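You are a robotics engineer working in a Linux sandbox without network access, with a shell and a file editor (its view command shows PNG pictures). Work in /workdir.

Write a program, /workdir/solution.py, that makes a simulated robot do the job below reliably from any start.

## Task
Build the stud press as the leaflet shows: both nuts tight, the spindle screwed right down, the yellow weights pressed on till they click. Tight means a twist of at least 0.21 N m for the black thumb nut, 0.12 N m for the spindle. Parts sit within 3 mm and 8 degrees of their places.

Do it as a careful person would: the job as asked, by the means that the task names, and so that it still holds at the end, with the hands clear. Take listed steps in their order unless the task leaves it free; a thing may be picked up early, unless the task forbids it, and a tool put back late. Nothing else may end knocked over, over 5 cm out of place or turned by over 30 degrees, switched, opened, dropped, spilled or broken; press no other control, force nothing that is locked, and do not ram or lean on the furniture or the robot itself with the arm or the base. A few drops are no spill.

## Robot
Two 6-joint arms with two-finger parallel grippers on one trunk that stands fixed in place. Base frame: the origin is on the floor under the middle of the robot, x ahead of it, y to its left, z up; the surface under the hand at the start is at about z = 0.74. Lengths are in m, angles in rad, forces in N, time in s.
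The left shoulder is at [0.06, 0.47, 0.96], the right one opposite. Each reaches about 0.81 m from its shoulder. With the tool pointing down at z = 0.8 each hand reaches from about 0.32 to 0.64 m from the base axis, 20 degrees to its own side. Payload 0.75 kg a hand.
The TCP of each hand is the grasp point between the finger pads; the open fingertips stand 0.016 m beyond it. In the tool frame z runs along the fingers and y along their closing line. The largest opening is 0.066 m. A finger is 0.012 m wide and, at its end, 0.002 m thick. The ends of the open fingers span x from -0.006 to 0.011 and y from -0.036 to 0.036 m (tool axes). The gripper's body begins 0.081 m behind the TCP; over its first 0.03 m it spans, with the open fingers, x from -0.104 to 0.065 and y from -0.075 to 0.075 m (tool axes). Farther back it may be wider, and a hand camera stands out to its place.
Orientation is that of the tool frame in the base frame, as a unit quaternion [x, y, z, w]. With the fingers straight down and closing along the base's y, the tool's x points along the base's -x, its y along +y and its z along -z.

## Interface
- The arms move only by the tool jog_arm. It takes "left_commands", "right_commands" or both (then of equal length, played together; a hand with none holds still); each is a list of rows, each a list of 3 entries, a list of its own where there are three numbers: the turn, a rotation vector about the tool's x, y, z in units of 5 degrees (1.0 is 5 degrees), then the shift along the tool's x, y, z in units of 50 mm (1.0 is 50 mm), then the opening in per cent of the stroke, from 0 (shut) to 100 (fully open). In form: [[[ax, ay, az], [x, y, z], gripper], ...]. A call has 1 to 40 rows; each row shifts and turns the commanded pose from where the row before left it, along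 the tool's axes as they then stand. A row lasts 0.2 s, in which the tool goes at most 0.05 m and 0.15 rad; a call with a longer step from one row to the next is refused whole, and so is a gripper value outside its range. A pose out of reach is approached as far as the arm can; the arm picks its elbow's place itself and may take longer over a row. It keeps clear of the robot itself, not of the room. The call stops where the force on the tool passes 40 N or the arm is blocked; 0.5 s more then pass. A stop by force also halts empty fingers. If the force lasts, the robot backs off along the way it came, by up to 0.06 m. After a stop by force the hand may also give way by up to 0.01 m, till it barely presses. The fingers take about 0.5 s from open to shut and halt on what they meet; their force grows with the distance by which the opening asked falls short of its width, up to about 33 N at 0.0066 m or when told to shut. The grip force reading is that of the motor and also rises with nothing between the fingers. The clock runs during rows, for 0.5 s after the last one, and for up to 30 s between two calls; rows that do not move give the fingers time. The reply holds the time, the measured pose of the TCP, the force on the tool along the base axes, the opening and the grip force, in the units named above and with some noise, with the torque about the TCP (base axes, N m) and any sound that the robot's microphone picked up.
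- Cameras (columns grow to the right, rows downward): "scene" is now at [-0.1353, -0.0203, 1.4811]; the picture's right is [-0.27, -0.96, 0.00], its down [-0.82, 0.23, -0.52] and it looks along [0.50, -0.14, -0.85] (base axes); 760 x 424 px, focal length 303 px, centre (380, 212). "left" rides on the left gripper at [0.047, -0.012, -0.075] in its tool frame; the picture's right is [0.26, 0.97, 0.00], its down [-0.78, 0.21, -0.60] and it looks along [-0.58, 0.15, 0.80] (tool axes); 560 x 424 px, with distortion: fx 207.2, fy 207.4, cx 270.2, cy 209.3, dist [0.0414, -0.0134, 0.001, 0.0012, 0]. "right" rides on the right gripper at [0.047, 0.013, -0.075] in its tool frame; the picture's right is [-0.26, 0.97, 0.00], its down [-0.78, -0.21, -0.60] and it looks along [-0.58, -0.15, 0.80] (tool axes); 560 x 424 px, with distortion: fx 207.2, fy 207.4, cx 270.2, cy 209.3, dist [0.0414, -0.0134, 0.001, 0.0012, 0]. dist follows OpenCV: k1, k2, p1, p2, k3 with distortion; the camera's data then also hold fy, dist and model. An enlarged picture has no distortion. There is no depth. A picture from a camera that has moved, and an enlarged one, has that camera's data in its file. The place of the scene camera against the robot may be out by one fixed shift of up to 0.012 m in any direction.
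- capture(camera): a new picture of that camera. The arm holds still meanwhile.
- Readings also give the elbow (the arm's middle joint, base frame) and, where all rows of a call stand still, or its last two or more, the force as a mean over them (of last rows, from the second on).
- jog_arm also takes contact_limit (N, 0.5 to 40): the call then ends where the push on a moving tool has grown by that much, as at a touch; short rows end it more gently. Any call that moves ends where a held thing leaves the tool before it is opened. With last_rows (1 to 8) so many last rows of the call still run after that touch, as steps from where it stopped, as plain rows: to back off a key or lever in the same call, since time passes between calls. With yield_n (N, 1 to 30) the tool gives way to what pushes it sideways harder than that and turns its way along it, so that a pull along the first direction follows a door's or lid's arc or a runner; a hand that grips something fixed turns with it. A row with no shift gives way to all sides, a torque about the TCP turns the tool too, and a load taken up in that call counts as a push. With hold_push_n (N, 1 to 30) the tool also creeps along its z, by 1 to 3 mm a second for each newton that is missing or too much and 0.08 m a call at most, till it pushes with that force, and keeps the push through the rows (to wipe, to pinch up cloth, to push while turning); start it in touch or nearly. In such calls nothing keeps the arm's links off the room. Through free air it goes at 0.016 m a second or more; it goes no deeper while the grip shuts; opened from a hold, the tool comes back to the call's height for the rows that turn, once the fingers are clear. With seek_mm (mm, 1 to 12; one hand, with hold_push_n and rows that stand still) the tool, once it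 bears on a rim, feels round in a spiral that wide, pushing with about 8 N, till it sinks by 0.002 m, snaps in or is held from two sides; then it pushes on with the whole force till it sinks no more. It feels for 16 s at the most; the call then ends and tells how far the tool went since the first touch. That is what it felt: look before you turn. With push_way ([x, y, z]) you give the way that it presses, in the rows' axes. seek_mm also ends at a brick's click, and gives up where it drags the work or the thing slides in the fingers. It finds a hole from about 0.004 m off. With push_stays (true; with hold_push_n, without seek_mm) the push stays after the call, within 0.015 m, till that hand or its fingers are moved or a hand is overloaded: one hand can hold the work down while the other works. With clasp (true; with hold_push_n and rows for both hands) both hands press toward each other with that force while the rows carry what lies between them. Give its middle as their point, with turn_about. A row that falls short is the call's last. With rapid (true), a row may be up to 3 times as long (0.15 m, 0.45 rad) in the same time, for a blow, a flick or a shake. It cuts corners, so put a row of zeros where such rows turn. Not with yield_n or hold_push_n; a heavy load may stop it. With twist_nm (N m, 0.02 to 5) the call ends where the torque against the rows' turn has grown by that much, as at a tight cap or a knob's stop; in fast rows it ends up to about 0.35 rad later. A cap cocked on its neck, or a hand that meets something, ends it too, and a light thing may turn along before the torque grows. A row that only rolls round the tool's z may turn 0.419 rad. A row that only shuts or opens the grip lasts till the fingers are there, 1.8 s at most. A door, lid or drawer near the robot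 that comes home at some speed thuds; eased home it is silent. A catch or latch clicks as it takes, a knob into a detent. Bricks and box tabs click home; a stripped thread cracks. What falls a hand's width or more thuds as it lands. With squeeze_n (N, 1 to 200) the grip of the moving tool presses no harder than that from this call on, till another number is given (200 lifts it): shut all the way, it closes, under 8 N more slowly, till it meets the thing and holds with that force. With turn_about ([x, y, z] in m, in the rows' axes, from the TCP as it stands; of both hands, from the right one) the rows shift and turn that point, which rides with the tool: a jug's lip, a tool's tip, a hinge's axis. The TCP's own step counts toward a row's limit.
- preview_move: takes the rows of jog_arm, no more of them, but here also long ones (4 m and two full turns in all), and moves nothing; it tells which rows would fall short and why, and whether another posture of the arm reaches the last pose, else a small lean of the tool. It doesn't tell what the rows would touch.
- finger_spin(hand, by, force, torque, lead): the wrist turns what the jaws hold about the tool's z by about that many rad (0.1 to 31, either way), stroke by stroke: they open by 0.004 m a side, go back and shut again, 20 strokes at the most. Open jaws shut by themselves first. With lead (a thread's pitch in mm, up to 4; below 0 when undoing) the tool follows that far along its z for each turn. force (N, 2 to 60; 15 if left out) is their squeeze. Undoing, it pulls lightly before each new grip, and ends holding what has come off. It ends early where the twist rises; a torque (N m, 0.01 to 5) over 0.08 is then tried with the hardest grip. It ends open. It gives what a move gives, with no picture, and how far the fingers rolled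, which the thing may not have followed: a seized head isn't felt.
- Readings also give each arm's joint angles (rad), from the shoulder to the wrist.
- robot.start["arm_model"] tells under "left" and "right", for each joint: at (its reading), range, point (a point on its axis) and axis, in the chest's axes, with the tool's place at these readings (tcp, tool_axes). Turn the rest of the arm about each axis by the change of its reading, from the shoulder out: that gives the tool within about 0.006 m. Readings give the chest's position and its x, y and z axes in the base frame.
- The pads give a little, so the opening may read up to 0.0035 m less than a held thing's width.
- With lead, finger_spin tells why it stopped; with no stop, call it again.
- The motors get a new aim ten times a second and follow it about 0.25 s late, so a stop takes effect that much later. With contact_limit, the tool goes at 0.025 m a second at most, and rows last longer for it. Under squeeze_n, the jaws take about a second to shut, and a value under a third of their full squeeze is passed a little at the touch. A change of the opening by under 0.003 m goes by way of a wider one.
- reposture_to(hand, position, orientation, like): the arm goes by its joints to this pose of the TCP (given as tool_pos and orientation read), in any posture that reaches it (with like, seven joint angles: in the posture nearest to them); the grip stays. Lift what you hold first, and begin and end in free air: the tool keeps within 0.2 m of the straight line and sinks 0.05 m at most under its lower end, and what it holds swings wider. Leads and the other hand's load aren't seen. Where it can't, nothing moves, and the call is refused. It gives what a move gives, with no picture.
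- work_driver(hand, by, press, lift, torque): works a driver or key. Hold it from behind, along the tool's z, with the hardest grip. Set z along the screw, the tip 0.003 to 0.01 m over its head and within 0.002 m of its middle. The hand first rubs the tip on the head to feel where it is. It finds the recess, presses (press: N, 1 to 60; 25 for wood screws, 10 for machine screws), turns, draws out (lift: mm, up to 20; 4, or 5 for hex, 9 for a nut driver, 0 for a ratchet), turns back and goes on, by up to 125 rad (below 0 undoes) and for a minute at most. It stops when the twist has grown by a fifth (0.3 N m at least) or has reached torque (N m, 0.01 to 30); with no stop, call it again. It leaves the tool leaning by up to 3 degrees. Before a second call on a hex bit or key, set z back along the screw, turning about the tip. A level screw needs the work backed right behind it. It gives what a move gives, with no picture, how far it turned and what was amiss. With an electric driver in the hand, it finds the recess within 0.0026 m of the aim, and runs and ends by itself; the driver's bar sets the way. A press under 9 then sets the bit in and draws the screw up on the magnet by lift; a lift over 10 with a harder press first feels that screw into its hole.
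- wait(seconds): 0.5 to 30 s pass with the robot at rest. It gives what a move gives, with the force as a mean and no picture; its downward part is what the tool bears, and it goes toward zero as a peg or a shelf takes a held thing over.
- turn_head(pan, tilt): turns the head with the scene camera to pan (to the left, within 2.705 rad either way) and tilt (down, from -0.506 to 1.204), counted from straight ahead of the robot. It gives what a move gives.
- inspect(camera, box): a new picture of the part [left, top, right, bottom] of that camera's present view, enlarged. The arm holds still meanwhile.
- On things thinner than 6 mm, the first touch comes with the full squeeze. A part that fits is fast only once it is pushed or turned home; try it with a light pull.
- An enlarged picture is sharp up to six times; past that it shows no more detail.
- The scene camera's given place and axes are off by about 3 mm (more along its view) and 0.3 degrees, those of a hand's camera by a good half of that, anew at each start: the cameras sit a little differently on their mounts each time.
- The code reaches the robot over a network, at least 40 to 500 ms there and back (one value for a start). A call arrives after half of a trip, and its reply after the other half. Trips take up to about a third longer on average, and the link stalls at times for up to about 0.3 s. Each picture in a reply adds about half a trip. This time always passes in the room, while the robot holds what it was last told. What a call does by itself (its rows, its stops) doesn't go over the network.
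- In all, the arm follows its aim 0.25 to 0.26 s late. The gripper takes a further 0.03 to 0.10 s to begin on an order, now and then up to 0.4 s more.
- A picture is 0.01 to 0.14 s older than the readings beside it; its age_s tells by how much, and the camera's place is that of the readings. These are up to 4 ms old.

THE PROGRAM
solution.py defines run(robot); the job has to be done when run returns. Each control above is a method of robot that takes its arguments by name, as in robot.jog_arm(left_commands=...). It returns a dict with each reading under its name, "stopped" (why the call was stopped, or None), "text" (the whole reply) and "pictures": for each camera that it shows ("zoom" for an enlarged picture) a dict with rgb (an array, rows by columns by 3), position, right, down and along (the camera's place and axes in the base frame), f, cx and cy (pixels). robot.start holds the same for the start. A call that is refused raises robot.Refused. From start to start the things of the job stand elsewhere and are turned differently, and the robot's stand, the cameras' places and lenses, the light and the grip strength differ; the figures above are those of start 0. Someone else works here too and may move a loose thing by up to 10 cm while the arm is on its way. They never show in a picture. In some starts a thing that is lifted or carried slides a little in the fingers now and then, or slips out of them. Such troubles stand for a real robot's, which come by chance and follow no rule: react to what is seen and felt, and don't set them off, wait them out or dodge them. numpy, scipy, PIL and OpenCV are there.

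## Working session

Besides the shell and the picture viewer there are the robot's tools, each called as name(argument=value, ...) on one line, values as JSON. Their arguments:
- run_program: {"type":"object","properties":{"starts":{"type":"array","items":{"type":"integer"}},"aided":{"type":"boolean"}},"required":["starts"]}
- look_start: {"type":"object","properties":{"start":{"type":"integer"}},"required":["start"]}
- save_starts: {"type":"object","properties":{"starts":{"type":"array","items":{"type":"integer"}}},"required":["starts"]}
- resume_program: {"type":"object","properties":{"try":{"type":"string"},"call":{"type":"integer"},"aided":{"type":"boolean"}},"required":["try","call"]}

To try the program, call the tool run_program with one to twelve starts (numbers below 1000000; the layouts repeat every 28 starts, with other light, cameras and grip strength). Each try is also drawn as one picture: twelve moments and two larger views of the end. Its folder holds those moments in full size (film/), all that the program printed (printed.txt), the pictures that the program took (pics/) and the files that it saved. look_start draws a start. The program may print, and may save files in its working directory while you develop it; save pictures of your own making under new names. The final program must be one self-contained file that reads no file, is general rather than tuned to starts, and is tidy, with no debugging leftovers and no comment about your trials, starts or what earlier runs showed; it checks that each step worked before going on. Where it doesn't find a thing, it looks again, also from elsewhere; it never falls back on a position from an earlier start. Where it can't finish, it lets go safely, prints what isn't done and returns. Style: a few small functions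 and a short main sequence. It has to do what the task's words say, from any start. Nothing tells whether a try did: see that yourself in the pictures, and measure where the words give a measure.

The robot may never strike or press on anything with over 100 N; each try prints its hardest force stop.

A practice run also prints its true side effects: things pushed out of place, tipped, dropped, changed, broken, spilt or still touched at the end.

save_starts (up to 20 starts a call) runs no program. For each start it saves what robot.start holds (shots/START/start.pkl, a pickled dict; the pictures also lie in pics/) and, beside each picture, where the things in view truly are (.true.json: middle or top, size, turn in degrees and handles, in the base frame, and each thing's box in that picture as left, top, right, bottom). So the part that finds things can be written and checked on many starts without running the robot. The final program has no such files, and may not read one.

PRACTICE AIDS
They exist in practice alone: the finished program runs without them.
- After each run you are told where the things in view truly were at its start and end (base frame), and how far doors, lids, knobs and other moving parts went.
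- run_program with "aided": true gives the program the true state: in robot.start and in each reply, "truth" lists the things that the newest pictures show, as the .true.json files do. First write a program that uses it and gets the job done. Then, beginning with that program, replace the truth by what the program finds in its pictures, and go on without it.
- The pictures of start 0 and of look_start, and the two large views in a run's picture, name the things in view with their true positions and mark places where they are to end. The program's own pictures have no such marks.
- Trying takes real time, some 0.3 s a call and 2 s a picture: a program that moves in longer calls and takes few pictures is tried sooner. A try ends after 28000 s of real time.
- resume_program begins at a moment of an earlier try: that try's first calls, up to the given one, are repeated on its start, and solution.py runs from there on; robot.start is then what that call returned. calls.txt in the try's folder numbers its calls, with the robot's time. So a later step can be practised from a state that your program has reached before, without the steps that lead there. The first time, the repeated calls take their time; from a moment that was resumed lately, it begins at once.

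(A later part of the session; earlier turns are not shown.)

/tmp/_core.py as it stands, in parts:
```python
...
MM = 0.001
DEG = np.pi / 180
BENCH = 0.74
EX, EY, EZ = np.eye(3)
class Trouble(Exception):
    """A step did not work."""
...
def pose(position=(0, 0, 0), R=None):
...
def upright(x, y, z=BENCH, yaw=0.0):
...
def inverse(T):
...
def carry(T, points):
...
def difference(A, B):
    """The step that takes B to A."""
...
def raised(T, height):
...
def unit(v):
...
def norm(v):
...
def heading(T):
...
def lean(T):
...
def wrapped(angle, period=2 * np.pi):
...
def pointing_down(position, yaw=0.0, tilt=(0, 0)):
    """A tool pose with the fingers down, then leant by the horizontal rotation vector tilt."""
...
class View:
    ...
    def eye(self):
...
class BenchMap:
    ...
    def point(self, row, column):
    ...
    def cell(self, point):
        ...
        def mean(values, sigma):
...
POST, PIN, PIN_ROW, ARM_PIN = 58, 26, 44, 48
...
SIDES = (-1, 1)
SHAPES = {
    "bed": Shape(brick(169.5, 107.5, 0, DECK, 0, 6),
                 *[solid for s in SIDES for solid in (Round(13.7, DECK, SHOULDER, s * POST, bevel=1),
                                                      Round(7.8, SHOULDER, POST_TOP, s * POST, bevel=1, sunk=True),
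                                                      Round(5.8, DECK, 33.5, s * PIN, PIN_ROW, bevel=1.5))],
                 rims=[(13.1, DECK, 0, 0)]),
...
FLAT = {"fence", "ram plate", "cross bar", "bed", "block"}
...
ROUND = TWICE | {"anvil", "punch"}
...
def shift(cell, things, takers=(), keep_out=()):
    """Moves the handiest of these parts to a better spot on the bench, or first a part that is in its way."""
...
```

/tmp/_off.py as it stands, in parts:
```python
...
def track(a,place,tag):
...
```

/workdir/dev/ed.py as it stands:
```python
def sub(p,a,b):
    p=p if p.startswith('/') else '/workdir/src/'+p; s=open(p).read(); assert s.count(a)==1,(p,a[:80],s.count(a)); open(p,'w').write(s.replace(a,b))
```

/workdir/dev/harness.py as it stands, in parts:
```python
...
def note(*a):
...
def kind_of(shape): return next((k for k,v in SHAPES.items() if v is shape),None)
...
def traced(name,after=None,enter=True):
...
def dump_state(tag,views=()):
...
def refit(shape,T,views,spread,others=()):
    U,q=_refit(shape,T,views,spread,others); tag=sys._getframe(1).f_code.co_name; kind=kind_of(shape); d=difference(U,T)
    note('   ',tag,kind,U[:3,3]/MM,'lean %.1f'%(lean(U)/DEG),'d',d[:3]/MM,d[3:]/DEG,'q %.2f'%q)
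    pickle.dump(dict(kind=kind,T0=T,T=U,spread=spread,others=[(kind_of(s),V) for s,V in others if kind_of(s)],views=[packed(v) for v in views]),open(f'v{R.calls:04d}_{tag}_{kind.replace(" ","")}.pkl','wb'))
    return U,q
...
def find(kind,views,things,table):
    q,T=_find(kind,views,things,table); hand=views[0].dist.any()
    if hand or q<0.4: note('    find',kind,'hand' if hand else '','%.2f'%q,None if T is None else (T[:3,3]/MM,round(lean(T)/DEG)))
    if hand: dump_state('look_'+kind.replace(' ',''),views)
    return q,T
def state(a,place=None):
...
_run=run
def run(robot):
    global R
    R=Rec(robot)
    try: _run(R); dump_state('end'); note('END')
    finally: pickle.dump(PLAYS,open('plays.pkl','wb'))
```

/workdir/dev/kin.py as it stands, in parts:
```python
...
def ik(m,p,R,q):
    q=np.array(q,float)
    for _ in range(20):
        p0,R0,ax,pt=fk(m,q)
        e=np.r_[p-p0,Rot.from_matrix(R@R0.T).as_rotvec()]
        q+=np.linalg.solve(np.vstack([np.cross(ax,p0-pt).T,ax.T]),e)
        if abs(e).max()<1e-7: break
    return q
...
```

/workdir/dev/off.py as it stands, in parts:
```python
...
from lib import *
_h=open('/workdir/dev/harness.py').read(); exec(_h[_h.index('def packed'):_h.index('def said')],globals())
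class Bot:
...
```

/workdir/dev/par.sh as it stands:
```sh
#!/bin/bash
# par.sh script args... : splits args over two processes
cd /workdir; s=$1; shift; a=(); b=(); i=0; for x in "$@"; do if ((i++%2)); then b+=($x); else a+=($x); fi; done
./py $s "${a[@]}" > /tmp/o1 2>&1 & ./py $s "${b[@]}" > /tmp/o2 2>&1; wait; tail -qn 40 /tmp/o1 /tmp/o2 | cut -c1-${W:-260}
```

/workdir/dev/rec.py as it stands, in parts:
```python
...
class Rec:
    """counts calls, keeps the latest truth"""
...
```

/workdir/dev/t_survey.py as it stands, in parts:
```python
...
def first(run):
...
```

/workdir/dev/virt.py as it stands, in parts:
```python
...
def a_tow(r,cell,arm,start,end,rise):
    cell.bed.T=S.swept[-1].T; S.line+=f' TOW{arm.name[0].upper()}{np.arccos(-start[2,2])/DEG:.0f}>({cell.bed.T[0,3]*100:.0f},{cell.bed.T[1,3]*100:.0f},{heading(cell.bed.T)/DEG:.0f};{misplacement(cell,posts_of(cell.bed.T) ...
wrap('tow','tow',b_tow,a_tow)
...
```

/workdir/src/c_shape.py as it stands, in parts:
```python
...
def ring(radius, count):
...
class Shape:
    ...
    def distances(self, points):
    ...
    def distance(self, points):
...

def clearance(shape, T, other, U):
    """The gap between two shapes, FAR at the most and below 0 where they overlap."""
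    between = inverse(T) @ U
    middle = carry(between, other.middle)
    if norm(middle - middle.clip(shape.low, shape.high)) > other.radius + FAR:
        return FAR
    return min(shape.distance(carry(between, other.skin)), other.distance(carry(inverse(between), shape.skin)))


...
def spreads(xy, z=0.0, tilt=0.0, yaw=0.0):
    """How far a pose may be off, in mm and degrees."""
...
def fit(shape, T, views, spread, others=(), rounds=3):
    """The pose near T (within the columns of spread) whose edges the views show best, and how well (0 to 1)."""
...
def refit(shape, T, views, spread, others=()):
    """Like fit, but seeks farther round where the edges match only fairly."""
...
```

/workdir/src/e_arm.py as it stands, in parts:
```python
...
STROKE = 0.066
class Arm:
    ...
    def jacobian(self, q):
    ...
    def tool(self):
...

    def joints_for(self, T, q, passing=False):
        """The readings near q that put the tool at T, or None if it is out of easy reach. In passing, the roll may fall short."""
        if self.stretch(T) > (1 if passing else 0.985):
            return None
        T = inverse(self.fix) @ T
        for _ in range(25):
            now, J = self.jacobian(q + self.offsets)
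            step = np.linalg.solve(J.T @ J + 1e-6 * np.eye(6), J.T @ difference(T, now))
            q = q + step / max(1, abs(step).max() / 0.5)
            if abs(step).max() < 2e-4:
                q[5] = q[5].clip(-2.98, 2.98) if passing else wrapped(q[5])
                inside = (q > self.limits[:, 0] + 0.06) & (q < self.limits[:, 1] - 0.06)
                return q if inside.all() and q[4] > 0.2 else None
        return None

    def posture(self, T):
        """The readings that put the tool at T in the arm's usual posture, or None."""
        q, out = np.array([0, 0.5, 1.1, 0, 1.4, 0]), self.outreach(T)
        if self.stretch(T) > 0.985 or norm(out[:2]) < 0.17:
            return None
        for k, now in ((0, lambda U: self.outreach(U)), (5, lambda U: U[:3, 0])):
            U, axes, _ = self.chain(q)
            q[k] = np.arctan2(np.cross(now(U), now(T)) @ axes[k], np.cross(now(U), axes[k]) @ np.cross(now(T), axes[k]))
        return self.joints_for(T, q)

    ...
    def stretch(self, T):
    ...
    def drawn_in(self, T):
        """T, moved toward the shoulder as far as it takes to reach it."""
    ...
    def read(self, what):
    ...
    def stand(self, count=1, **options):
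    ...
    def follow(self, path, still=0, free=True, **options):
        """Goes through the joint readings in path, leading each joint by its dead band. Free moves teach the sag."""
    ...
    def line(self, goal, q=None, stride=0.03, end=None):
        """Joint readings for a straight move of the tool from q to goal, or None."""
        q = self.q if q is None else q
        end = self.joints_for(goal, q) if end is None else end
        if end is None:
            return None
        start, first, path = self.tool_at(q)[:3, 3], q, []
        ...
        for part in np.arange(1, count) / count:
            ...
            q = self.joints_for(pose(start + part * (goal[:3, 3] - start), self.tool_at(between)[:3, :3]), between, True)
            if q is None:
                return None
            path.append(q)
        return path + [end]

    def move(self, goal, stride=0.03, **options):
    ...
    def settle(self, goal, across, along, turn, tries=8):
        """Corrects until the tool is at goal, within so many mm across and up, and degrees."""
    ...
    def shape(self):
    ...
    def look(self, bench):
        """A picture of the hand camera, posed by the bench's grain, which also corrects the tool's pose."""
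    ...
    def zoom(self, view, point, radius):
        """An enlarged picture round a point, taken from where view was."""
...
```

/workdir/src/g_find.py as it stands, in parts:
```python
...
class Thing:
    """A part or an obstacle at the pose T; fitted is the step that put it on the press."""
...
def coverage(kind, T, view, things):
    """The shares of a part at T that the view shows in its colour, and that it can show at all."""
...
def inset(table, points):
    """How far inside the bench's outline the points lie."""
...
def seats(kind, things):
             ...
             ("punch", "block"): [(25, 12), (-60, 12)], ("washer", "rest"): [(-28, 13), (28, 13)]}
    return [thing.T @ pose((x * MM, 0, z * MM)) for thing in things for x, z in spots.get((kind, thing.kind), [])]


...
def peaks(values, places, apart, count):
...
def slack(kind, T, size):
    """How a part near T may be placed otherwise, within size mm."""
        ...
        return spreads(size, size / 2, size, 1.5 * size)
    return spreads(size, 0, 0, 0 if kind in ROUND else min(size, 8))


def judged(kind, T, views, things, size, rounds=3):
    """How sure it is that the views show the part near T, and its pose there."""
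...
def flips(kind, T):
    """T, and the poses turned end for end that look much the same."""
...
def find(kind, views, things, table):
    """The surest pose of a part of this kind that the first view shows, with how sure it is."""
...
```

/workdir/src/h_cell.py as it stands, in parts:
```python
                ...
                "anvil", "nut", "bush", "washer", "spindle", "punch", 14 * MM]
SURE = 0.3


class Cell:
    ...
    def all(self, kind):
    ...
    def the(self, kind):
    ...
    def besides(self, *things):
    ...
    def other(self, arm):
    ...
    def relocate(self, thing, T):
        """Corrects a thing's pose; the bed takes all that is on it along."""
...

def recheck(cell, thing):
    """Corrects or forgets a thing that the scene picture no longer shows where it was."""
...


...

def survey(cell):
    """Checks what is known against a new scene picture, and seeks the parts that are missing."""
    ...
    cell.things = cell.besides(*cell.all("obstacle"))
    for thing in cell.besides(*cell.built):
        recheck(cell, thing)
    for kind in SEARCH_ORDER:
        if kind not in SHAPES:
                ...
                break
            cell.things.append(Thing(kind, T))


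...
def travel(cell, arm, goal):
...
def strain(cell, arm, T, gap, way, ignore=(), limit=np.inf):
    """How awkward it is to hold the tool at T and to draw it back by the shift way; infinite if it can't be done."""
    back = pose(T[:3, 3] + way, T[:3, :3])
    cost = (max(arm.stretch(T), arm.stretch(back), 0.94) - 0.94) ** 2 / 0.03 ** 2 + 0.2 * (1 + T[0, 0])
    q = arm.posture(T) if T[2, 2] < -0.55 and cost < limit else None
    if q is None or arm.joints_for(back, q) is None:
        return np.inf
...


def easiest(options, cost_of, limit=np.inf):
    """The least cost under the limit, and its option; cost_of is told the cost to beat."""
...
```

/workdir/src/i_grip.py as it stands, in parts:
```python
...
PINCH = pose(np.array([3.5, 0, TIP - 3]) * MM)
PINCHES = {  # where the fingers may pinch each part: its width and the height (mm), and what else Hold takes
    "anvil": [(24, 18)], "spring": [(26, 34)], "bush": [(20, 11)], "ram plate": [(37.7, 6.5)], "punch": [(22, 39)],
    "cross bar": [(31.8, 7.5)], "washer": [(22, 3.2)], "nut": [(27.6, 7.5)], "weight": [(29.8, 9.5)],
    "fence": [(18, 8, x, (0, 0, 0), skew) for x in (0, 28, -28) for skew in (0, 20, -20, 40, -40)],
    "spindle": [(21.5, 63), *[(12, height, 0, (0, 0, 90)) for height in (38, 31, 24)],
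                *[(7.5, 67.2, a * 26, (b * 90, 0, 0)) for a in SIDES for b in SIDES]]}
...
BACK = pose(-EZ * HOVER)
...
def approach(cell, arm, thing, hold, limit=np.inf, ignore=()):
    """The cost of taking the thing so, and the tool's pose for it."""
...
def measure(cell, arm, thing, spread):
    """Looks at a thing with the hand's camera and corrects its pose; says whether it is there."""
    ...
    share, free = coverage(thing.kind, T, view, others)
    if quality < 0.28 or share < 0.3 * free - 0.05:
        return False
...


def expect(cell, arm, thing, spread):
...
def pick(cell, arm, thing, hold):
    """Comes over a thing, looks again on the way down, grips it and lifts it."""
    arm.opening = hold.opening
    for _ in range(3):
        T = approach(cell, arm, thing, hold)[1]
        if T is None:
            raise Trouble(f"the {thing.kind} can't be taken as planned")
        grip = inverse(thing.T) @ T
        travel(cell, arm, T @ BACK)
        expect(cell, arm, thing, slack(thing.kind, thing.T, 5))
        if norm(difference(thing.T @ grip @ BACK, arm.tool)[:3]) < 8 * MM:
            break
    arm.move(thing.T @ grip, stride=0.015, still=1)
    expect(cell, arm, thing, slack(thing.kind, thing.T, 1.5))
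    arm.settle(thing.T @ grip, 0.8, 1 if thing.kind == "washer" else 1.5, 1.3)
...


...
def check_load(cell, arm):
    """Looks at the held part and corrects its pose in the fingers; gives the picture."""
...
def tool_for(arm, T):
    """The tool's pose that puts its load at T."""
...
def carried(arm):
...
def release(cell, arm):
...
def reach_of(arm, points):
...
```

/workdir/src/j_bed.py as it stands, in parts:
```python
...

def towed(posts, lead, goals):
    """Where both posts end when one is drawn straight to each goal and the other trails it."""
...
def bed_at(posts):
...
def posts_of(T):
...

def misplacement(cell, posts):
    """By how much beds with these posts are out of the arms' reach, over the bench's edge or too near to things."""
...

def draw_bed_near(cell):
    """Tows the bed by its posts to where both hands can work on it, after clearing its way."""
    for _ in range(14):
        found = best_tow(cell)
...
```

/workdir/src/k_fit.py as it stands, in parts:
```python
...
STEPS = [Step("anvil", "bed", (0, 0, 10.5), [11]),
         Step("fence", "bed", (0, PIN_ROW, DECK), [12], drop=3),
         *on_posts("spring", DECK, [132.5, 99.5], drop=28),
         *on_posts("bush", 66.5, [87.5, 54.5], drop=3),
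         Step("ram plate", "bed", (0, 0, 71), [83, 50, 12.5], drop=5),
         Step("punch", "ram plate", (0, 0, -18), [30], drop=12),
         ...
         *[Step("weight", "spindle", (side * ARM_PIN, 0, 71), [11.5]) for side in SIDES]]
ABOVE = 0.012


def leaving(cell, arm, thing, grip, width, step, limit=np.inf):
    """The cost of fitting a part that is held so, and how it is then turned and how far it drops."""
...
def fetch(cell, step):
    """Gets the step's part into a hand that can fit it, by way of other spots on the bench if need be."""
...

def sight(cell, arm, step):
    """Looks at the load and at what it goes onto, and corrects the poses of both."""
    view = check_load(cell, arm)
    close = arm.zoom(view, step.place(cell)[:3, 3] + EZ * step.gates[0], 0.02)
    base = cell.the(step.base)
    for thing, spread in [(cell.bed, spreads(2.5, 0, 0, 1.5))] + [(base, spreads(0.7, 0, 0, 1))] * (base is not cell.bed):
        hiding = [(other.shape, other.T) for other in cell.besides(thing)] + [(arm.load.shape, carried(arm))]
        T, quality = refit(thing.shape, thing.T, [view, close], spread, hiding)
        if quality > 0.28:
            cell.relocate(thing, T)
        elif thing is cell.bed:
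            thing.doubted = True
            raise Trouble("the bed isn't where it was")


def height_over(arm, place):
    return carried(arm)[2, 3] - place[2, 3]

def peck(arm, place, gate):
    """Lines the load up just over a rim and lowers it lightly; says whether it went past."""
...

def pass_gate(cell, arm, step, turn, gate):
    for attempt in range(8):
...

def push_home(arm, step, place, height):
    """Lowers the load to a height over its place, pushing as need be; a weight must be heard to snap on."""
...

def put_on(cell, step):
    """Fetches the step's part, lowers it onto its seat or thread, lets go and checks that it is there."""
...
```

```bash
cd /workdir; cat > /tmp/e.py <<'E'
from ed import sub
def between(f,a,b,new):
    p='/workdir/src/'+f; s=open(p).read(); i=s.index(a); j=s.index(b,i) if b else len(s); open(p,'w').write(s[:i]+new+s[j:])
# ---- arm
between('e_arm.py','    def joints_for','    def posture','''    def joints_for(self, T, q, passing=False):
        """The readings near q that put the tool at T, or None if it is out of reach. In passing, the wrist may fall short."""
        if self.stretch(T) > (0.999 if passing else 0.993):
            return None
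        T = inverse(self.fix) @ T
        for _ in range(25):
            now, J = self.jacobian(q + self.offsets)
            step = np.linalg.solve(J.T @ J + 1e-6 * np.eye(6), J.T @ difference(T, now))
            q = q + step / max(1, abs(step).max() / 0.5)
            if abs(step).max() < 2e-4:
                q[5] = q[5].clip(-2.98, 2.98) if passing else wrapped(q[5])
                inside = q.clip(self.limits[:, 0] + 0.06, self.limits[:, 1] - 0.06)
                return inside if abs(inside - q).max() <= 0.4 * passing and q[4] > 0.2 else None
        return None

''')
sub('e_arm.py','if self.stretch(T) > 0.985 or norm(out[:2]) < 0.17:','if self.stretch(T) > 0.993 or norm(out[:2]) < 0.17:')
sub('e_arm.py','''            if q is None:
                return None
            path.append(q)
''','''            path.append(between if q is None else q)
''')
# ---- cell
sub('h_cell.py','SURE = 0.3\n','SURE, LIKELY = 0.36, 0.22\n')
between('h_cell.py','def recheck(','def survey(','''def follow_bed(cell):
    """Finds the half-built press again, should it have been moved."""
    others = cell.besides(cell.bed, *cell.built)
    views, hiding = [cell.scene], [(thing.shape, thing.T) for thing in others]
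    T, quality = refit(Group([cell.bed, *cell.built]), cell.bed.T, views, spreads(5, 0, 0, 3), hiding)
    sure, U = find("bed", views, others, cell.table)
    if sure > LIKELY:
        U = min(flips("bed", U), key=lambda V: norm(difference(V, T)))
        T, quality = max((T, quality), fit(Group([cell.bed, *cell.built]), U, views, spreads(8, 0, 0, 4), hiding), key=lambda found: found[1])
    if quality > LIKELY and norm(difference(T, cell.bed.T)[:3]) > 2 * MM:
        cell.relocate(cell.bed, T)


def recheck(cell, thing):
    """Forgets a thing that isn't where it was. One that only the scene camera still sees there was something else."""
    others = cell.besides(thing)
    sure, T = judged(thing.kind, thing.T, [cell.scene], others, 5)
    share, free = coverage(thing.kind, thing.T, cell.scene, others)
    moved = share < 0.4 * free - 0.1 or sure > SURE and norm(carry(T, thing.shape.middle) - thing.middle) > 4 * MM
    if moved or thing.doubted:
        cell.things.remove(thing)
        cell.phantoms += [thing] * (not moved and thing.kind != "bed")


def viewpoints(cell, hint):
    """Arms and their poses for a look at a hinted place, and then at the whole bench."""
    spots = [(arm, (x, arm.side * y, BENCH + 0.17), -arm.side * yaw)
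             for x, yaw in ((0.53, 2.75), (0.5, 0), (0.36, 0)) for arm in cell.arms for y in (0.44, 0.17)]
    if hint is not None:
        arm = min(cell.arms, key=lambda arm: reach_of(arm, hint))
        spots = [(arm, hint + EZ * 0.13, np.arctan2(*(hint - arm.points[1])[1::-1]))] + spots
    for arm, position, yaw in spots:
        poses = [arm.drawn_in(raised(pointing_down(position, yaw), height)) for height in (0, 0.04)]
        yield from [(arm, T) for T in poses if strain(cell, arm, T, STROKE, EZ * MM) < 5][:1]


def look_round(cell, kind, known, hint):
    """Seeks with the hands' cameras a part that the scene camera doesn't show well."""
    for arm, T in viewpoints(cell, hint):
        arm.opening = STROKE
        travel(cell, arm, T)
        view = arm.look(cell.bench)
        sure, T = find(kind, [view], known, cell.table)
        if sure > LIKELY:
            close = arm.zoom(view, carry(T, SHAPES[kind].middle), SHAPES[kind].radius + 0.02)
            sure, T = find(kind, [view, close], known, cell.table)
        if sure > SURE:
            return T
    return None


def seek(cell, kind):
    """The pose of one more thing of this kind, or None."""
    phantoms = [thing for thing in cell.phantoms if thing.kind == kind]
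    sure, T = find(kind, [cell.scene], cell.things + phantoms, cell.table)
    likely = T if sure > LIKELY else None
    if sure > SURE or kind not in PINCHES:
        return likely
    known = [thing for thing in cell.things if thing.kind in SHAPES or thing.shape.radius > 0.1]
    found = look_round(cell, kind, known, None if likely is None else carry(T, SHAPES[kind].middle))
    if found is None and phantoms:
        cell.phantoms = [thing for thing in cell.phantoms if thing not in phantoms]
        return phantoms[0].T if likely is None else likely
    return likely if found is None else found


''')
sub('h_cell.py','''    for thing in cell.besides(*cell.built):
        recheck(cell, thing)
''','''    if cell.built:
        follow_bed(cell)
    for thing in cell.besides(*cell.built, *cell.all("bed") * bool(cell.built)):
        recheck(cell, thing)
''')
sub('h_cell.py','''            cell.things.append(Thing(kind, T))
''','''            thing = Thing(kind, T)
            cell.things = [other for other in cell.things if other.kind in SHAPES or other.shape.radius > 0.1
                           or other.shape.distance(thing.middle[None]) > 0] + [thing]
''')
sub('h_cell.py','''    cost = (max(arm.stretch(T), arm.stretch(back), 0.94) - 0.94) ** 2 / 0.03 ** 2 + 0.2 * (1 + T[0, 0])
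    q = arm.posture(T) if T[2, 2] < -0.55 and cost < limit else None
''','''    stretch = max(arm.stretch(T), arm.stretch(back), 0.94)
    cost = ((stretch - 0.94) / 0.03) ** 2 + 0.2 * (1 + T[0, 0])
    q = arm.posture(T) if T[2, 2] < -0.55 and stretch < 0.985 and cost < limit else None
''')
# ---- shapes
sub('c_shape.py','''def clearance(shape, T, other, U):''','''class Group:
    """Things whose edges are fitted as one, at the pose of the first."""

    def __init__(self, things):
        self.members = [(thing.shape, inverse(things[0].T) @ thing.T) for thing in things]
        self.radius = things[0].shape.radius

    def outline(self, T, view, others=()):
        placed = [(shape, T @ U) for shape, U in self.members]
        return np.hstack([shape.outline(U, view, [*others, *placed[:k], *placed[k + 1:]]) for k, (shape, U) in enumerate(placed)])


def clearance(shape, T, other, U):''')
# ---- finding
sub('g_find.py','''    return [thing.T @ pose((x * MM, 0, z * MM)) for thing in things for x, z in spots.get((kind, thing.kind), [])]
''','''    found = [thing.T @ pose((x * MM, 0, z * MM)) for thing in things for x, z in spots.get((kind, thing.kind), [])]
    for step in [step for step in STEPS if not any(thing.fitted is step for thing in things)][:1]:
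        found += [raised(thing.T @ step.seat, height) for thing in things for height in {0, step.thread, *step.gates}
                  if (kind, thing.kind) == (step.kind, step.base)]
    return found
''')
sub('g_find.py','''    return spreads(size, 0, 0, 0 if kind in ROUND else min(size, 8))''','''    return spreads(size, size * (T[2, 3] > BENCH + 0.045), 0, 0 if kind in ROUND else min(size, 8))''')
# ---- grip
sub('i_grip.py','if quality < 0.28 or share < 0.3 * free - 0.05:','if quality < (0.28 if share > 0.3 * free - 0.05 else 0.43):')
sub('i_grip.py','''    arm.opening = hold.opening
    for _ in range(3):
        T = approach(cell, arm, thing, hold)[1]
        if T is None:
            raise Trouble(f"the {thing.kind} can't be taken as planned")
        grip = inverse(thing.T) @ T
        travel(cell, arm, T @ BACK)
        expect(cell, arm, thing, slack(thing.kind, thing.T, 5))
        if norm(difference(thing.T @ grip @ BACK, arm.tool)[:3]) < 8 * MM:
            break
''','''    arm.opening = hold.opening
    for _ in range(3):
        T, planned = approach(cell, arm, thing, hold)[1], thing.T
        if T is None:
            raise Trouble(f"the {thing.kind} can't be taken as planned")
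        grip = inverse(thing.T) @ T
        travel(cell, arm, T @ BACK)
        expect(cell, arm, thing, slack(thing.kind, thing.T, 5))
        if norm(difference(thing.T @ grip, T)[:3]) < 5 * MM and norm(difference(thing.T, planned)[3:]) < 8 * DEG:
            break
    arm.settle(thing.T @ grip @ BACK, 3, 8, 3, 2)
''')
# ---- bed
between('j_bed.py','def misplacement(','def draw_bed_near(','''def softly(excesses):
    return np.logaddexp(0, np.array(excesses) / (2 * MM)).sum(0) * 2 * MM


def trespass(cell, posts):
    """By how much beds with these posts are over the bench's edge or too near to what stays in its place."""
    middle, along = posts.mean(-2), unit(posts[:, 1] - posts[:, 0])
    low, high = SHAPES["bed"].low, SHAPES["bed"].high
    rim = np.stack([middle + along * x + np.cross(EZ, along) * y
                    for x in np.linspace(low[0], high[0], 5) for y in np.linspace(low[1], high[1], 3)], 1)
    near = [0.025 - thing.shape.distances(carry(inverse(thing.T), rim.reshape(-1, 3))).reshape(rim.shape[:2]).min(1)
            for thing in cell.all("block") + cell.all("rest")]
    return softly([-0.006 - inset(cell.table, rim).min(1), 0.215 - rim[..., 0].min(1), *near])


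def overreach(cell, posts):
    """By how much beds with these posts are out of the arms' reach."""
    left, right = (reach_of(arm, np.concatenate([posts, posts.mean(1, keepdims=True)], 1)).T for arm in cell.arms)
    return softly([*(np.minimum(left, right)[:2] - 0.545), left[2] - 0.548, *(0.3 * (right - [[0.585], [0.585], [0.55]]))])


def misplacement(cell, posts):
    return (overreach(cell, posts[None]) + trespass(cell, posts[None]))[0]


def can_pull(arm, post, pulls):
    """Whether the arm reaches along these pulls, and their lines pass near enough to its weak shoulder joint."""
    lever = abs(np.cross(post - arm.points[1], unit(pulls))[..., 2])
    return (lever < LEVER) & (np.maximum(reach_of(arm, post), reach_of(arm, post + pulls)) < 0.61 + 0.25 * lever)


def tows(cell, posts, count):
    """Some differing tows that bring the bed nearer: the effort, the post that leads, and where both posts end."""
    found = []
    for lead in (0, 1):
        backing = PULLS @ unit(posts[1 - lead] - posts[lead])
        able = np.any([can_pull(arm, posts[lead], PULLS) for arm in cell.arms], 0) & (backing < 0.6 * np.linalg.norm(PULLS, axis=1))
        ends = towed(posts, lead, posts[lead] + PULLS[able])
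        efforts = 3 * MM + 0.02 * np.linalg.norm(PULLS[able], axis=1) + 0.15 * backing[able].clip(0)
        if able.any():
            merits = 1 - efforts - overreach(cell, ends) - 5 * trespass(cell, ends)
            found += [(efforts[k], lead, ends[k]) for k in peaks(merits, ends[:, lead], 0.025, count)]
    return found


def prospect(cell, posts, depth):
    """The least that is left of the misplacement after up to depth tows, with their effort."""
    left = misplacement(cell, posts)
    further = tows(cell, posts, 2) if depth and left > 4 * MM else []
    return min([left] + [effort + trespass(cell, end[None])[0] + prospect(cell, end, depth - 1) for effort, _, end in further])


def tow_grip(cell, lead, track, ignore):
    """The arm, its poses at the start and the end of a tow with the fingers closing along the pull, and its way up."""
    bed, start = cell.bed, cell.bed.T
    points = [posts_of(T)[lead] for T in track]
    way = np.arctan2(*(points[-1] - points[0])[1::-1])

    def poses(option):
        _, slant, height, angle, side = option
        return [upright(*point[:2], BENCH + height, way + slant + side * np.pi / 2) @ pointing_down((0, 0, 0), tilt=(0, angle))
                @ inverse(PINCH) for point in points]

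    def cost_of(option, limit):
        arm, slant, height, angle, _ = option
        cost = (slant / (8 * DEG)) ** 2 + (angle / (40 * DEG)) ** 2 + height / 0.05
        for k in (0, 7, 2, 4):
            bed.T, T = track[k], poses(option)[k]
            if cost < limit:
                cost += strain(cell, arm, T, 0.05, EZ * (0.175 - height), ignore, limit - cost)
        bed.T = start
        return cost

    arms = [arm for arm in cell.arms if can_pull(arm, points[0], points[-1] - points[0])]
    angles = np.array([0, 15, -15, 30, -30, 42, -42, 52, -52]) * DEG
    found = easiest(itertools.product(arms, np.array([0, 18, -18]) * DEG, (0.085, 0.06), angles, SIDES), cost_of)[1]
    return found and (found[0], poses(found)[0], poses(found)[-1], 0.175 - found[2])


def haul(arm, end):
    """Drags what the hand grips straight to end, aiming ahead by as much as the soft arm trails."""
    way, lag, q, stuck = unit((end[:3, 3] - arm.tool[:3, 3]) * (1, 1, 0)), np.zeros(3), arm.q, 0
    while stuck < 4 and arm.gap > 8 * MM:
        left = (end[:3, 3] - arm.tool[:3, 3]) @ way
        aim = arm.drawn_in(pose(end[:3, 3] - way * max(left - 0.016, 0) + lag + EZ * 0.01, end[:3, :3]))
        path = arm.line(aim, q, 0.007)
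        if left < 3 * MM or not path or not arm.follow(path, still=1, free=False):
            return
        lag, q = (aim[:3, 3] - arm.tool[:3, 3]) * (1, 1, 0), path[-1]
        lag = unit(lag) * min(norm(lag), 0.055)
        stuck = stuck + 1 if (end[:3, 3] - arm.tool[:3, 3]) @ way > left - 2 * MM else 0


def tow(cell, arm, start, end, rise):
    """Grips a post and draws it until the tool is at end."""
    arm.opening, grip = 0.05, inverse(cell.bed.T) @ start
    travel(cell, arm, raised(start, rise))
    expect(cell, arm, cell.bed, spreads(3, 0, 0, 2))
    arm.move(cell.bed.T @ grip, stride=0.015, still=1)
    arm.settle(cell.bed.T @ grip, 1.5, 3, 2, 3)
    arm.grip(0)
    arm.stand(2)
    cell.bed.doubted = True
    haul(arm, end)
    arm.follow([arm.q], free=False)
    arm.grip(0.05)
    arm.move(arm.drawn_in(raised(arm.tool, rise)), stride=0.015)


def blocks(thing, swept):
    room = [clearance(thing.shape, thing.T, bed.shape, bed.T) for bed in swept]
    return min(room) < min(0.02 if thing.kind in PINCHES else 0.012, room[0] - 1 * MM)


def best_tow(cell):
    """The best tow that a hand can make, if one helps: its grip, the beds along its way, and the parts in that way."""
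    posts = posts_of(cell.bed.T)
    now = misplacement(cell, posts)
    rated = [(effort + trespass(cell, end[None])[0] + prospect(cell, end, 2), lead, end)
             for effort, lead, end in tows(cell, posts, 20) if now > 6 * MM]
    for cost, lead, end in sorted(rated, key=lambda item: item[0]):
        swept = [Thing("bed", bed_at(pair)) for pair in towed(posts, lead, np.linspace(posts[lead] + 1e-6, end[lead], 8))]
        blocking = [thing for thing in cell.besides(cell.bed) if blocks(thing, swept)]
        if cost < now - 2 * MM and all(thing.kind in PINCHES for thing in blocking):
            grip = tow_grip(cell, lead, [bed.T for bed in swept], blocking)
            if grip:
                return grip, swept, blocking
    return None


''')
sub('j_bed.py','''def towed(posts''','''LEVER = 0.33
PULLS = np.vstack([ring(length, 45) for length in np.arange(0.015, 0.2, 0.015)])


def towed(posts''')
sub('j_bed.py','for _ in range(14):','for _ in range(20):')
# ---- fitting
between('k_fit.py','def sight(','def height_over(','''def sight(cell, arm, step):
    """Looks at the load and at what it goes onto, and corrects the poses of both."""
    view = check_load(cell, arm)
    wide = step.kind in WIDE
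    close = arm.zoom(view, carry(step.place(cell), EZ * step.gates[0] + EX * POST * MM * wide * np.sign(step.place(cell)[:3, 0] @ -arm.tool[:3, 0])), 0.02)
    frame, base = [cell.bed] + [thing for thing in cell.built if thing.kind in FLAT], cell.the(step.base)
    for things, spread in [(frame, spreads(1.5, 0, 0, 1))] + [([base], spreads(0.7, 0, 0, 1))] * (base is not cell.bed):
        hiding = [(other.shape, other.T) for other in cell.besides(*things)] + [(arm.load.shape, carried(arm))]
        T, quality = refit(Group(things), things[0].T, [view, close], spread, hiding)
        if quality > 0.25:
            cell.relocate(things[0], T)
        elif things is frame:
            cell.bed.doubted = True
            raise Trouble("the bed isn't where it was")


''')
between('k_fit.py','def pass_gate(','def push_home(','''def pass_gate(cell, arm, step, turn, gate, spiral):
    """Tries a few times to get the load past a rim, feeling round by spiral after the first."""
    for attempt in range(4):
        place = step.place(cell) @ turn
        if height_over(arm, place) < gate - 2.8 * MM or peck(arm, pose(ring(spiral, 3)[attempt - 1] * (attempt > 0)) @ place, gate):
            return True
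        arm.move(tool_for(arm, raised(place, gate + 5 * MM)), free=False)
        check_load(cell, arm) if step.kind in WIDE else sight(cell, arm, step)
    return False


def come_over(cell, arm, step):
    """Brings the load over its place; gives its turn there and the height at which it is to be let go.

    A wide load hides the posts, and is first held to one side of them.
    """
    for _ in range(3):
        held = arm.load_pose
        found = leaving(cell, arm, arm.load, inverse(held), arm.hold.width, step)[1]
        if not found:
            raise Trouble(f"the {step.kind} sits badly in the fingers")
        over = tool_for(arm, raised(step.place(cell) @ found[0], step.gates[0] + ABOVE))
        asides = [arm.drawn_in(raised(over @ pose(EY * side * 0.035), 0.01)) for side in (arm.side, -arm.side)]
        travel(cell, arm, max(asides, key=lambda T: abs(difference(T, over)[:3] @ over[:3, 1]).round(2)) if step.kind in WIDE else over)
        sight(cell, arm, step)
        if (abs(difference(arm.load_pose, held)) < spreads(5, 5, 5, 5).diagonal()).all():
            break
    if step.kind in WIDE:
        arm.move(tool_for(arm, raised(step.place(cell) @ found[0], step.gates[0] + ABOVE)), stride=0.015, still=1)
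    return found[0], step.thread + found[1]


''')
between('k_fit.py','def put_on(',None,'''def install(cell, step):
    """Fetches the step's part, lowers it onto its seat or thread, lets go and measures where it is."""
    arm = fetch(cell, step)
    arm.snapped = False
    for spiral in np.array([0, 0.8, -1.2]) * MM:
        turn, height = come_over(cell, arm, step)
        if all(pass_gate(cell, arm, step, turn, gate, spiral) for gate in step.gates):
            break
    else:
        raise Trouble(f"the {step.kind} doesn't go on")
    push_home(arm, step, step.place(cell) @ turn, height)
    thing = release(cell, arm)
    thing.T = raised(step.place(cell) @ turn, step.thread)
    if not measure(cell, arm, thing, spreads(0.8, 3, 1.5, 2 * (thing.kind not in ROUND))) and step.kind != "weight":
        thing.doubted = True
        raise Trouble(f"the {step.kind} isn't to be seen in its place")
    return thing


def seated(cell, step, thing):
    x, y, z = difference(thing.T, step.place(cell))[:3]
    return np.hypot(x, y) < 3 * MM and -5 * MM < z < step.thread + 3 * MM and lean(thing.T) < 6 * DEG


def put_on(cell, step):
    """Gets the step's part onto its seat or thread, unless it sits there already."""
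    there = [thing for thing in cell.loose if thing.kind == step.kind != "weight" and seated(cell, step, thing)]
    thing = there[0] if there else install(cell, step)
    if not seated(cell, step, thing):
        raise Trouble(f"the {step.kind} doesn't sit right")
    place = step.place(cell)
    thing.T, thing.fitted = upright(*thing.T[:2, 3], np.clip(thing.T[2, 3], place[2, 3], place[2, 3] + step.thread), heading(thing.T)), step
''')
sub('k_fit.py','ABOVE = 0.012\n','ABOVE = 0.012\nWIDE = {"ram plate", "cross bar"}\n')
# ---- dev
sub('/workdir/dev/virt.py','misplacement(cell,posts_of(cell.bed.T)[None])[0]','misplacement(cell,posts_of(cell.bed.T))')
sub('/workdir/dev/virt.py','''S.line+=f' TOW{arm.name[0].upper()}{np.arccos(-start[2,2])/DEG:.0f}>''','''S.line+=f' TOW{arm.name[0].upper()}{np.arccos(-start[2,2])/DEG:.0f}s{np.arccos(min(1,abs(unit(end[:3,3]-start[:3,3])@start[:3,1])))/DEG:.0f}>''')
E
./py /tmp/e.py; N=1 dev/par.sh dev/virt.py 0 1 2 3 4 5 6 7 8 9 10 11 12 13
```

```text
start 0 bed(50,-14,-175): TOWR0s0>(51,-13,170;269) busR0>(42,-34) nutR0>(46,-38) TOWR0s0>(37,-13,180;126) ramL0>(36,24) TOWR30s0>(34,0,113;5) anvL22 | sim 365s cpu 19s []
    close: anvil/put/hand/bed 1.7
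start 2 bed(45,-13,-79): fenR0>(28,-10) TOWL42s18>(43,-11,-64;134) fenR0>(34,-16) croL0>(38,18) ramL0>(30,20) TOWL52s0>(32,-1,-44;0) anvL22 | sim 328s cpu 19s []
    close: anvil/put/hand/bed 1.7
start 4 bed(53,14,-81): fenL0>(34,16) TOWL30s0>(51,15,-103;205) fenL0>(32,26) ramL0>(38,30) TOWL15s0>(36,14,-171;98) sprR0>(34,-16) nutL0>(48,24) nutR0>(36,-22) TOWL30s0>(33,-1,-107;4) anvL0 | sim 486s cpu 31s ['anvil 31s']
start 6 bed(46,6,-81): busR0>(38,-20) nutR0>(42,-16) ramL0>(30,12) TOWR42s18>(35,-7,-131;68) sprL0>(34,18) ramL0>(40,12) TOWL52s0>(31,-1,-86;1) anvL0 | sim 365s cpu 22s ['anvil 22s']
start 8 bed(42,-2,-70): TOWR15s0>(35,-8,-126;71) TOWL30s18>(32,-1,-86;1) anvL-30 | sim 189s cpu 10s []
    close: anvil/put/hand/bed 1.0
start 10 bed(50,-1,-76): busR0>(40,-26) nutR0>(46,-28) nutR0>(46,-40) fenR0>(34,-20) TOWR42s18>(42,-10,-123;156) sprR0>(30,-12) ramL0>(38,18) TOWL52s18>(34,0,-59;2) anvL22 | sim 402s cpu 26s ['anvil 26s']
    close: anvil/put/hand/bed 1.7
start 12 bed(43,-3,69): nutR0>(42,-28) fenR0>(44,-22) TOWR0s0>(36,-10,45;93) ramL0>(34,18) TOWL42s18>(31,-1,105;0) anvL22 | sim 290s cpu 17s []
    close: anvil/put/hand/bed 1.7
start 1 bed(47,16,-88): sprR-22>(38,-20) busR-38>(44,-30) TOWL30s0>(47,11,-83;175) busL0>(28,12) sprR-7>(28,-14) nutL0>(28,6) TOWR52s18>(40,4,-128;51) sprR0>(38,-26) fenR0>(46,-20) nutL0>(34,12) TOWR15s0>(33,-1,-145;3) anvL0 | sim 564s cpu 36s ['anvil 36s']
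start 3 bed(45,-1,-84): busR0>(38,-22) sprR0>(42,-26) nutR0>(32,-18) fenL0>(28,6) TOWR15s0>(38,-8,-125;109) fenL0>(44,10) TOWL52s0>(33,-0,-70;1) anvL22 | sim 363s cpu 19s []
    close: anvil/put/hand/bed 1.7
start 5 bed(34,-11,-106): TOWL30s18>(30,-2,-73;0) anvL22 | sim 111s cpu 8s []
    close: anvil/put/hand/bed 1.7
start 7 bed(42,-11,-109): fenL0>(28,12) croL38>(40,24) TOWL42s18>(32,-1,-49;1) anvL22 | sim 185s cpu 13s []
    close: anvil/put/hand/bed 1.7
start 9 bed(51,1,85): croL0>(36,14) TOWL30s0>(48,3,112;225) sprR0>(36,-22) fenR0>(40,-26) nutR0>(40,-18) TOWR42s18>(37,-7,47;93) croL0>(36,18) TOWL30s18>(33,-1,98;3) anvL0 | sim 426s cpu 27s ['anvil 27s']
start 11 bed(57,-11,174): TOWR30s0>(50,-13,-170;268) TOWR0s0>(51,-10,168;268) busR0>(32,-14) nutR0>(40,-26) ramL0>(38,18) TOWL52s18>(37,-4,156;54) fenL0>(30,16) ramL0>(42,30) TOWL15s0>(35,1,130;4) anvL22 | sim 499s cpu 27s ['anvil 27s']
    close: anvil/put/hand/bed 1.7
start 13 bed(41,3,113): nutR0>(36,-18) nutR0>(28,-14) TOWR30s0>(35,-4,68;54) fenL0>(30,14) nutR0>(28,-16) TOWL15s0>(31,-0,107;1) anvL22 | sim 325s cpu 18s []
    close: anvil/put/hand/bed 1.7
```

```bash
cd /workdir; cat > /tmp/e.py <<'E'
from ed import sub
sub('j_bed.py','''        able = np.any([can_pull(arm, posts[lead], PULLS) for arm in cell.arms], 0) & (backing < 0.6 * np.linalg.norm(PULLS, axis=1))
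        ends = towed(posts, lead, posts[lead] + PULLS[able])
        efforts = 3 * MM + 0.02 * np.linalg.norm(PULLS[able], axis=1) + 0.15 * backing[able].clip(0)
        if able.any():
''','''        reach = np.min([pull_reach(arm, posts[lead], PULLS) for arm in cell.arms], 0)
        able = (reach < 0.61) & (backing < 0.6 * np.linalg.norm(PULLS, axis=1))
        if able.any():
            ends = towed(posts, lead, posts[lead] + PULLS[able])
            met = np.linalg.norm(ends.mean(1)[:, None] - parts, axis=-1) < 0.1
            efforts = (3 * MM + 0.02 * np.linalg.norm(PULLS[able], axis=1) + 0.15 * backing[able].clip(0)
                       + 0.2 * (reach[able] - 0.54).clip(0) + 1.5 * MM * met.sum(1))
''')
sub('j_bed.py','''    found = []
    for lead in (0, 1):
        backing''','''    found, parts = [], np.array([thing.middle for thing in cell.loose]).reshape(-1, 3)
    for lead in (0, 1):
        backing''')
sub('j_bed.py','''def can_pull(arm, post, pulls):
    """Whether the arm reaches along these pulls, and their lines pass near enough to its weak shoulder joint."""
    lever = abs(np.cross(post - arm.points[1], unit(pulls))[..., 2])
    return (lever < LEVER) & (np.maximum(reach_of(arm, post), reach_of(arm, post + pulls)) < 0.61 + 0.25 * lever)
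''','''def pull_reach(arm, post, pulls):
    """How far the wrist must reach for these pulls; infinite where their lines pass too far from the weak shoulder joint."""
    lever = abs(np.cross(post - arm.points[1], unit(pulls))[..., 2])
    return np.where(lever < LEVER, np.maximum(reach_of(arm, post), reach_of(arm, post + pulls)) - 0.2 * lever, np.inf)
''')
sub('j_bed.py','if can_pull(arm, points[0], points[-1] - points[0])]','if pull_reach(arm, points[0], points[-1] - points[0]) < 1]')
sub('j_bed.py','LEVER = 0.33','LEVER = 0.36')
sub('j_bed.py','if cost < now - 2 * MM and','if cost < now + 5 * MM and')
sub('/workdir/dev/harness.py','''def run(robot):
    global R
    R=Rec(robot)
    try: _run(R); dump_state('end'); note('END')
''','''class Enough(BaseException): pass
_clear=clear_hands; FAILS=[]
def clear_hands(cell):
    FAILS.append(R.clock)
    if len(FAILS)>CAP[0] or R.clock>CAP[1]: raise Enough
    _clear(cell)
CAP=(5,2300)
traced('haul',lambda r,a,end:note('   hauled, left',difference(end,a.tool)[:3]/MM,state(a)),False)
def run(robot):
    global R
    R=Rec(robot)
    try: _run(R); dump_state('end'); note('END')
    except Enough: dump_state('end'); note('GAVE UP'); print('dev cap reached')
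''')
sub('/workdir/dev/harness.py','''tag=sys._getframe(1).f_code.co_name; kind=kind_of(shape); d=difference(U,T)''','''tag=sys._getframe(1).f_code.co_name; kind=kind_of(shape.members[0][0] if isinstance(shape,Group) else shape); d=difference(U,T)''')
sub('/workdir/dev/harness.py','''    if hand: dump_state''','''    if hand and len(views)==1: dump_state''')
E
./py /tmp/e.py; N=1 dev/par.sh dev/virt.py 0 1 2 3 4 5 6 7 8 9 10 11 12 13 | grep -v close:
```

```text
start 0 bed(50,-14,-175): busR0>(32,-4) nutR0>(42,-34) TOWR0s0>(38,-14,179;142) busR0>(46,-38) TOWR0s0>(37,-10,146;95) ramL0>(36,24) TOWL30s0>(34,0,110;4) anvL22 | sim 389s cpu 24s ['anvil 24s']
start 2 bed(45,-13,-79): busR0>(36,-22) fenR0>(28,-2) TOWR0s0>(37,-13,-28;127) croL0>(38,18) ramL0>(30,20) fenR0>(48,-26) TOWR15s0>(31,-1,-62;0) anvL22 | sim 358s cpu 22s ['anvil 22s']
start 4 bed(53,14,-81): fenL0>(34,16) TOWL30s0>(51,14,-103;207) fenL0>(32,22) TOWL15s0>(38,12,-161;87) sprR0>(34,-16) nutL0>(46,24) nutR0>(36,-22) TOWL30s0>(33,-3,-111;20) TOWL0s0>(31,-1,-90;1) anvL0 | sim 519s cpu 29s ['anvil 29s']
start 6 bed(46,6,-81): spiL-52>(35,41,lying) croL0>(40,28) ramL0>(30,38) TOWL0s0>(32,10,-23;52) sprL0>(40,18) busR0>(32,-14) TOWL30s0>(34,0,-70;4) anvL22 | sim 376s cpu 24s ['anvil 24s']
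start 8 bed(42,-2,-70): TOWR0s0>(41,-6,-87;123) TOWL30s0>(35,0,-54;4) anvL22 | sim 179s cpu 10s []
start 10 bed(50,-1,-76): ramL0>(38,24) TOWL30s0>(34,6,-25;32) busR0>(38,-16) TOWR30s0>(35,1,-55;8) TOWR15s0>(34,0,-40;3) anvL22 | sim 325s cpu 18s []
start 12 bed(43,-3,69): ramL0>(34,22) TOWL30s0>(34,3,133;27) TOWR15s0>(31,-1,92;1) anvL0 | sim 223s cpu 12s []
start 1 bed(47,16,-88): busL0>(28,18) punL0>(34,22) TOWL15s0>(38,14,-145;104) fenR0>(30,-14) nutL0>(48,22) TOWL15s0>(31,-1,-113;1) anvL0 | sim 333s cpu 22s ['anvil 22s']
start 3 bed(45,-1,-84): punL0>(32,32) fenL0>(28,-4) ramL0>(26,28) TOWL15s0>(32,6,-29;16) fenL0>(32,22) nutR0>(32,-14) TOWL30s0>(33,0,-58;1) anvL22 | sim 373s cpu 23s ['anvil 23s']
start 5 bed(34,-11,-106): TOWR0s0>(35,-7,-99;63) TOWL15s0>(32,-4,-74;21) TOWL0s0>(30,-1,-69;0) anvL22 | sim 235s cpu 12s []
start 7 bed(42,-11,-109): nutR0>(42,-30) TOWR0s0>(38,-16,-122;162) croL38>(36,18) TOWR30s0>(40,-5,-103;118) fenL0>(42,32) croL0>(34,18) TOWL15s0>(32,1,-51;1) anvL22 | sim 393s cpu 21s ['anvil 21s']
start 9 bed(51,1,85): croL0>(36,14) TOWL30s0>(48,3,112;225) fenR0>(42,-22) TOWR42s0>(37,-3,41;74) croL0>(36,18) TOWL15s0>(33,-0,84;3) anvL0 | sim 361s cpu 22s ['anvil 22s']
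start 11 bed(57,-11,174): TOWR30s0>(51,-11,178;275) TOWR0s0>(51,-10,171;275) busR0>(40,-26) nutR0>(44,-22) TOWR0s0>(37,-10,180;104) TOWR0s0>(36,-8,160;76) ramL0>(38,18) TOWL30s0>(34,-0,121;3) anvL22 | sim 481s cpu 28s ['anvil 28s']
start 13 bed(41,3,113): nutR0>(30,-14) nutR0>(28,-16) TOWR30s0>(34,-4,60;38) fenL0>(28,12) TOWL15s0>(31,-1,95;0) anvL0 | sim 277s cpu 16s []
```

```bash
cd /workdir; cat > /tmp/e.py <<'E'
from ed import sub
p='/workdir/src/j_bed.py'; s=open(p).read(); s=s[:s.index('def blocks(')]+'''def blocking(cell, swept):
    """The things that beds at these poses come nearer to than is safe, and than the first of them is."""
    rooms = {thing: [clearance(thing.shape, thing.T, bed.shape, bed.T) for bed in swept] for thing in cell.besides(cell.bed)}
    return [thing for thing, room in rooms.items() if min(room) < min(0.018 if thing.kind in PINCHES else 0.012, room[0] - 1 * MM)]


def best_tow(cell):
    """The best tow that a hand can make, if one helps: the post that leads, and the beds along its way."""
    posts = posts_of(cell.bed.T)
    now = misplacement(cell, posts)
    rated = [(effort + trespass(cell, end[None])[0] + 0.04 * misplacement(cell, end) + prospect(cell, end, 2), lead, end)
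             for effort, lead, end in tows(cell, posts, 20) if now > 9 * MM]
    for cost, lead, end in sorted(rated, key=lambda item: item[0]):
        swept = [Thing("bed", bed_at(pair)) for pair in towed(posts, lead, np.linspace(posts[lead] + 1e-6, end[lead], 8))]
        things = blocking(cell, swept)
        if cost < now + 3 * MM and all(thing.kind in PINCHES for thing in things) and tow_grip(cell, lead, swept, things):
            return lead, swept
    return None


def draw_bed_near(cell):
    """Tows the bed by its posts to where both hands can work on it, after clearing its way."""
    for _ in range(10):
        found = best_tow(cell)
        if not found:
            return
        lead, swept = found
        onward = [Thing("bed", upright(*spot, yaw)) for spot in np.linspace(swept[-1].T[:3, 3], (0.32, 0, BENCH), 3)[1:] for yaw in (0, np.pi / 2)]
        for _ in range(8):
            if blocking(cell, swept):
                shift(cell, blocking(cell, swept), keep_out=swept + onward)
        grip = not blocking(cell, swept) and tow_grip(cell, lead, swept, ())
        if grip:
            tow(cell, *grip)
            survey(cell)
    raise Trouble("the bed doesn't come within reach")
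'''
open(p,'w').write(s)
sub('j_bed.py','def tow_grip(cell, lead, track, ignore):','def tow_grip(cell, lead, swept, ignore):')
sub('j_bed.py','points = [posts_of(T)[lead] for T in track]','points = [posts_of(there.T)[lead] for there in swept]')
sub('j_bed.py','bed.T, T = track[k], poses(option)[k]','bed.T, T = swept[k].T, poses(option)[k]')
E
./py /tmp/e.py; N=1 dev/par.sh dev/virt.py 0 1 2 3 4 5 6 7 8 9 10 11 12 13 | grep -v close:
```

```text
start 0 bed(50,-14,-175): busR0>(42,-34) nutR0>(46,-38) TOWR0s0>(40,-14,179;149) ramL0>(36,24) TOWR30s0>(34,0,115;5) anvL22 | sim 299s cpu 20s []
start 2 bed(45,-13,-79): busR0>(36,-22) fenR0>(48,-34) TOWR0s0>(37,-13,-28;127) croL0>(38,18) ramL0>(30,20) TOWR15s0>(31,-1,-62;0) anvL22 | sim 323s cpu 17s []
start 4 bed(53,14,-81): fenL0>(32,22) TOWL30s0>(49,14,-117;166) TOWL15s0>(38,12,-161;87) sprR0>(34,-16) nutL0>(46,24) nutR0>(36,-22) TOWL30s0>(34,0,-116;8) anvL0 | sim 413s cpu 30s ['anvil 30s']
start 6 bed(46,6,-81): ramL0>(44,46) TOWL0s0>(32,10,-23;52) sprL0>(34,22) busR0>(32,-14) TOWL30s0>(34,0,-70;4) anvL0 | sim 305s cpu 20s ['anvil 20s']
start 8 bed(42,-2,-70): TOWL15s0>(36,1,-41;20) TOWR15s0>(34,-0,-63;3) anvL22 | sim 179s cpu 12s []
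start 10 bed(50,-1,-76): ramL0>(38,24) TOWL30s0>(34,6,-25;32) busR0>(38,-16) TOWR30s0>(35,1,-55;8) anvL22 | sim 257s cpu 16s []
start 12 bed(43,-3,69): ramL0>(34,22) TOWL30s0>(34,3,133;27) TOWR15s0>(31,-1,92;1) anvL0 | sim 223s cpu 14s []
start 1 bed(47,16,-88): busL0>(36,24) punL0>(28,22) TOWL15s0>(33,13,-160;76) fenR0>(34,-16) nutL0>(42,24) TOWL15s0>(30,0,-108;1) anvL0 | sim 337s cpu 21s ['anvil 21s']
start 3 bed(45,-1,-84): punL0>(32,32) fenL0>(30,38) ramL0 !!anvil: there is no free spot for the ram plate | sim 87s cpu 4s []
start 5 bed(34,-11,-106): TOWR0s0>(35,-7,-99;63) TOWL15s0>(32,-4,-74;21) TOWL0s0>(30,-1,-69;0) anvL22 | sim 235s cpu 20s []
start 7 bed(42,-11,-109): fenL0>(30,14) croL38>(40,24) TOWL42s18>(32,-1,-49;1) anvL22 | sim 186s cpu 13s []
start 9 bed(51,1,85): croL0>(36,14) fenR0>(42,-22) nutR0>(32,-18) TOWR42s0>(37,-6,28;84) TOWL30s18>(36,-1,61;31) TOWL15s0>(33,-0,90;4) anvL0 | sim 363s cpu 29s ['anvil 29s']
start 11 bed(57,-11,174): busR0>(40,-26) nutR0>(44,-22) TOWR30s0>(46,-11,180;205) TOWL52s18>(38,-8,165;89) ramL0>(42,30) TOWR30s0>(34,0,123;3) anvL22 | sim 366s cpu 21s ['anvil 21s']
start 13 bed(41,3,113): nutR0>(30,-14) TOWR30s0>(37,-1,74;31) fenL0>(28,14) TOWL0s0>(33,1,109;3) anvL22 | sim 244s cpu 17s []
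```

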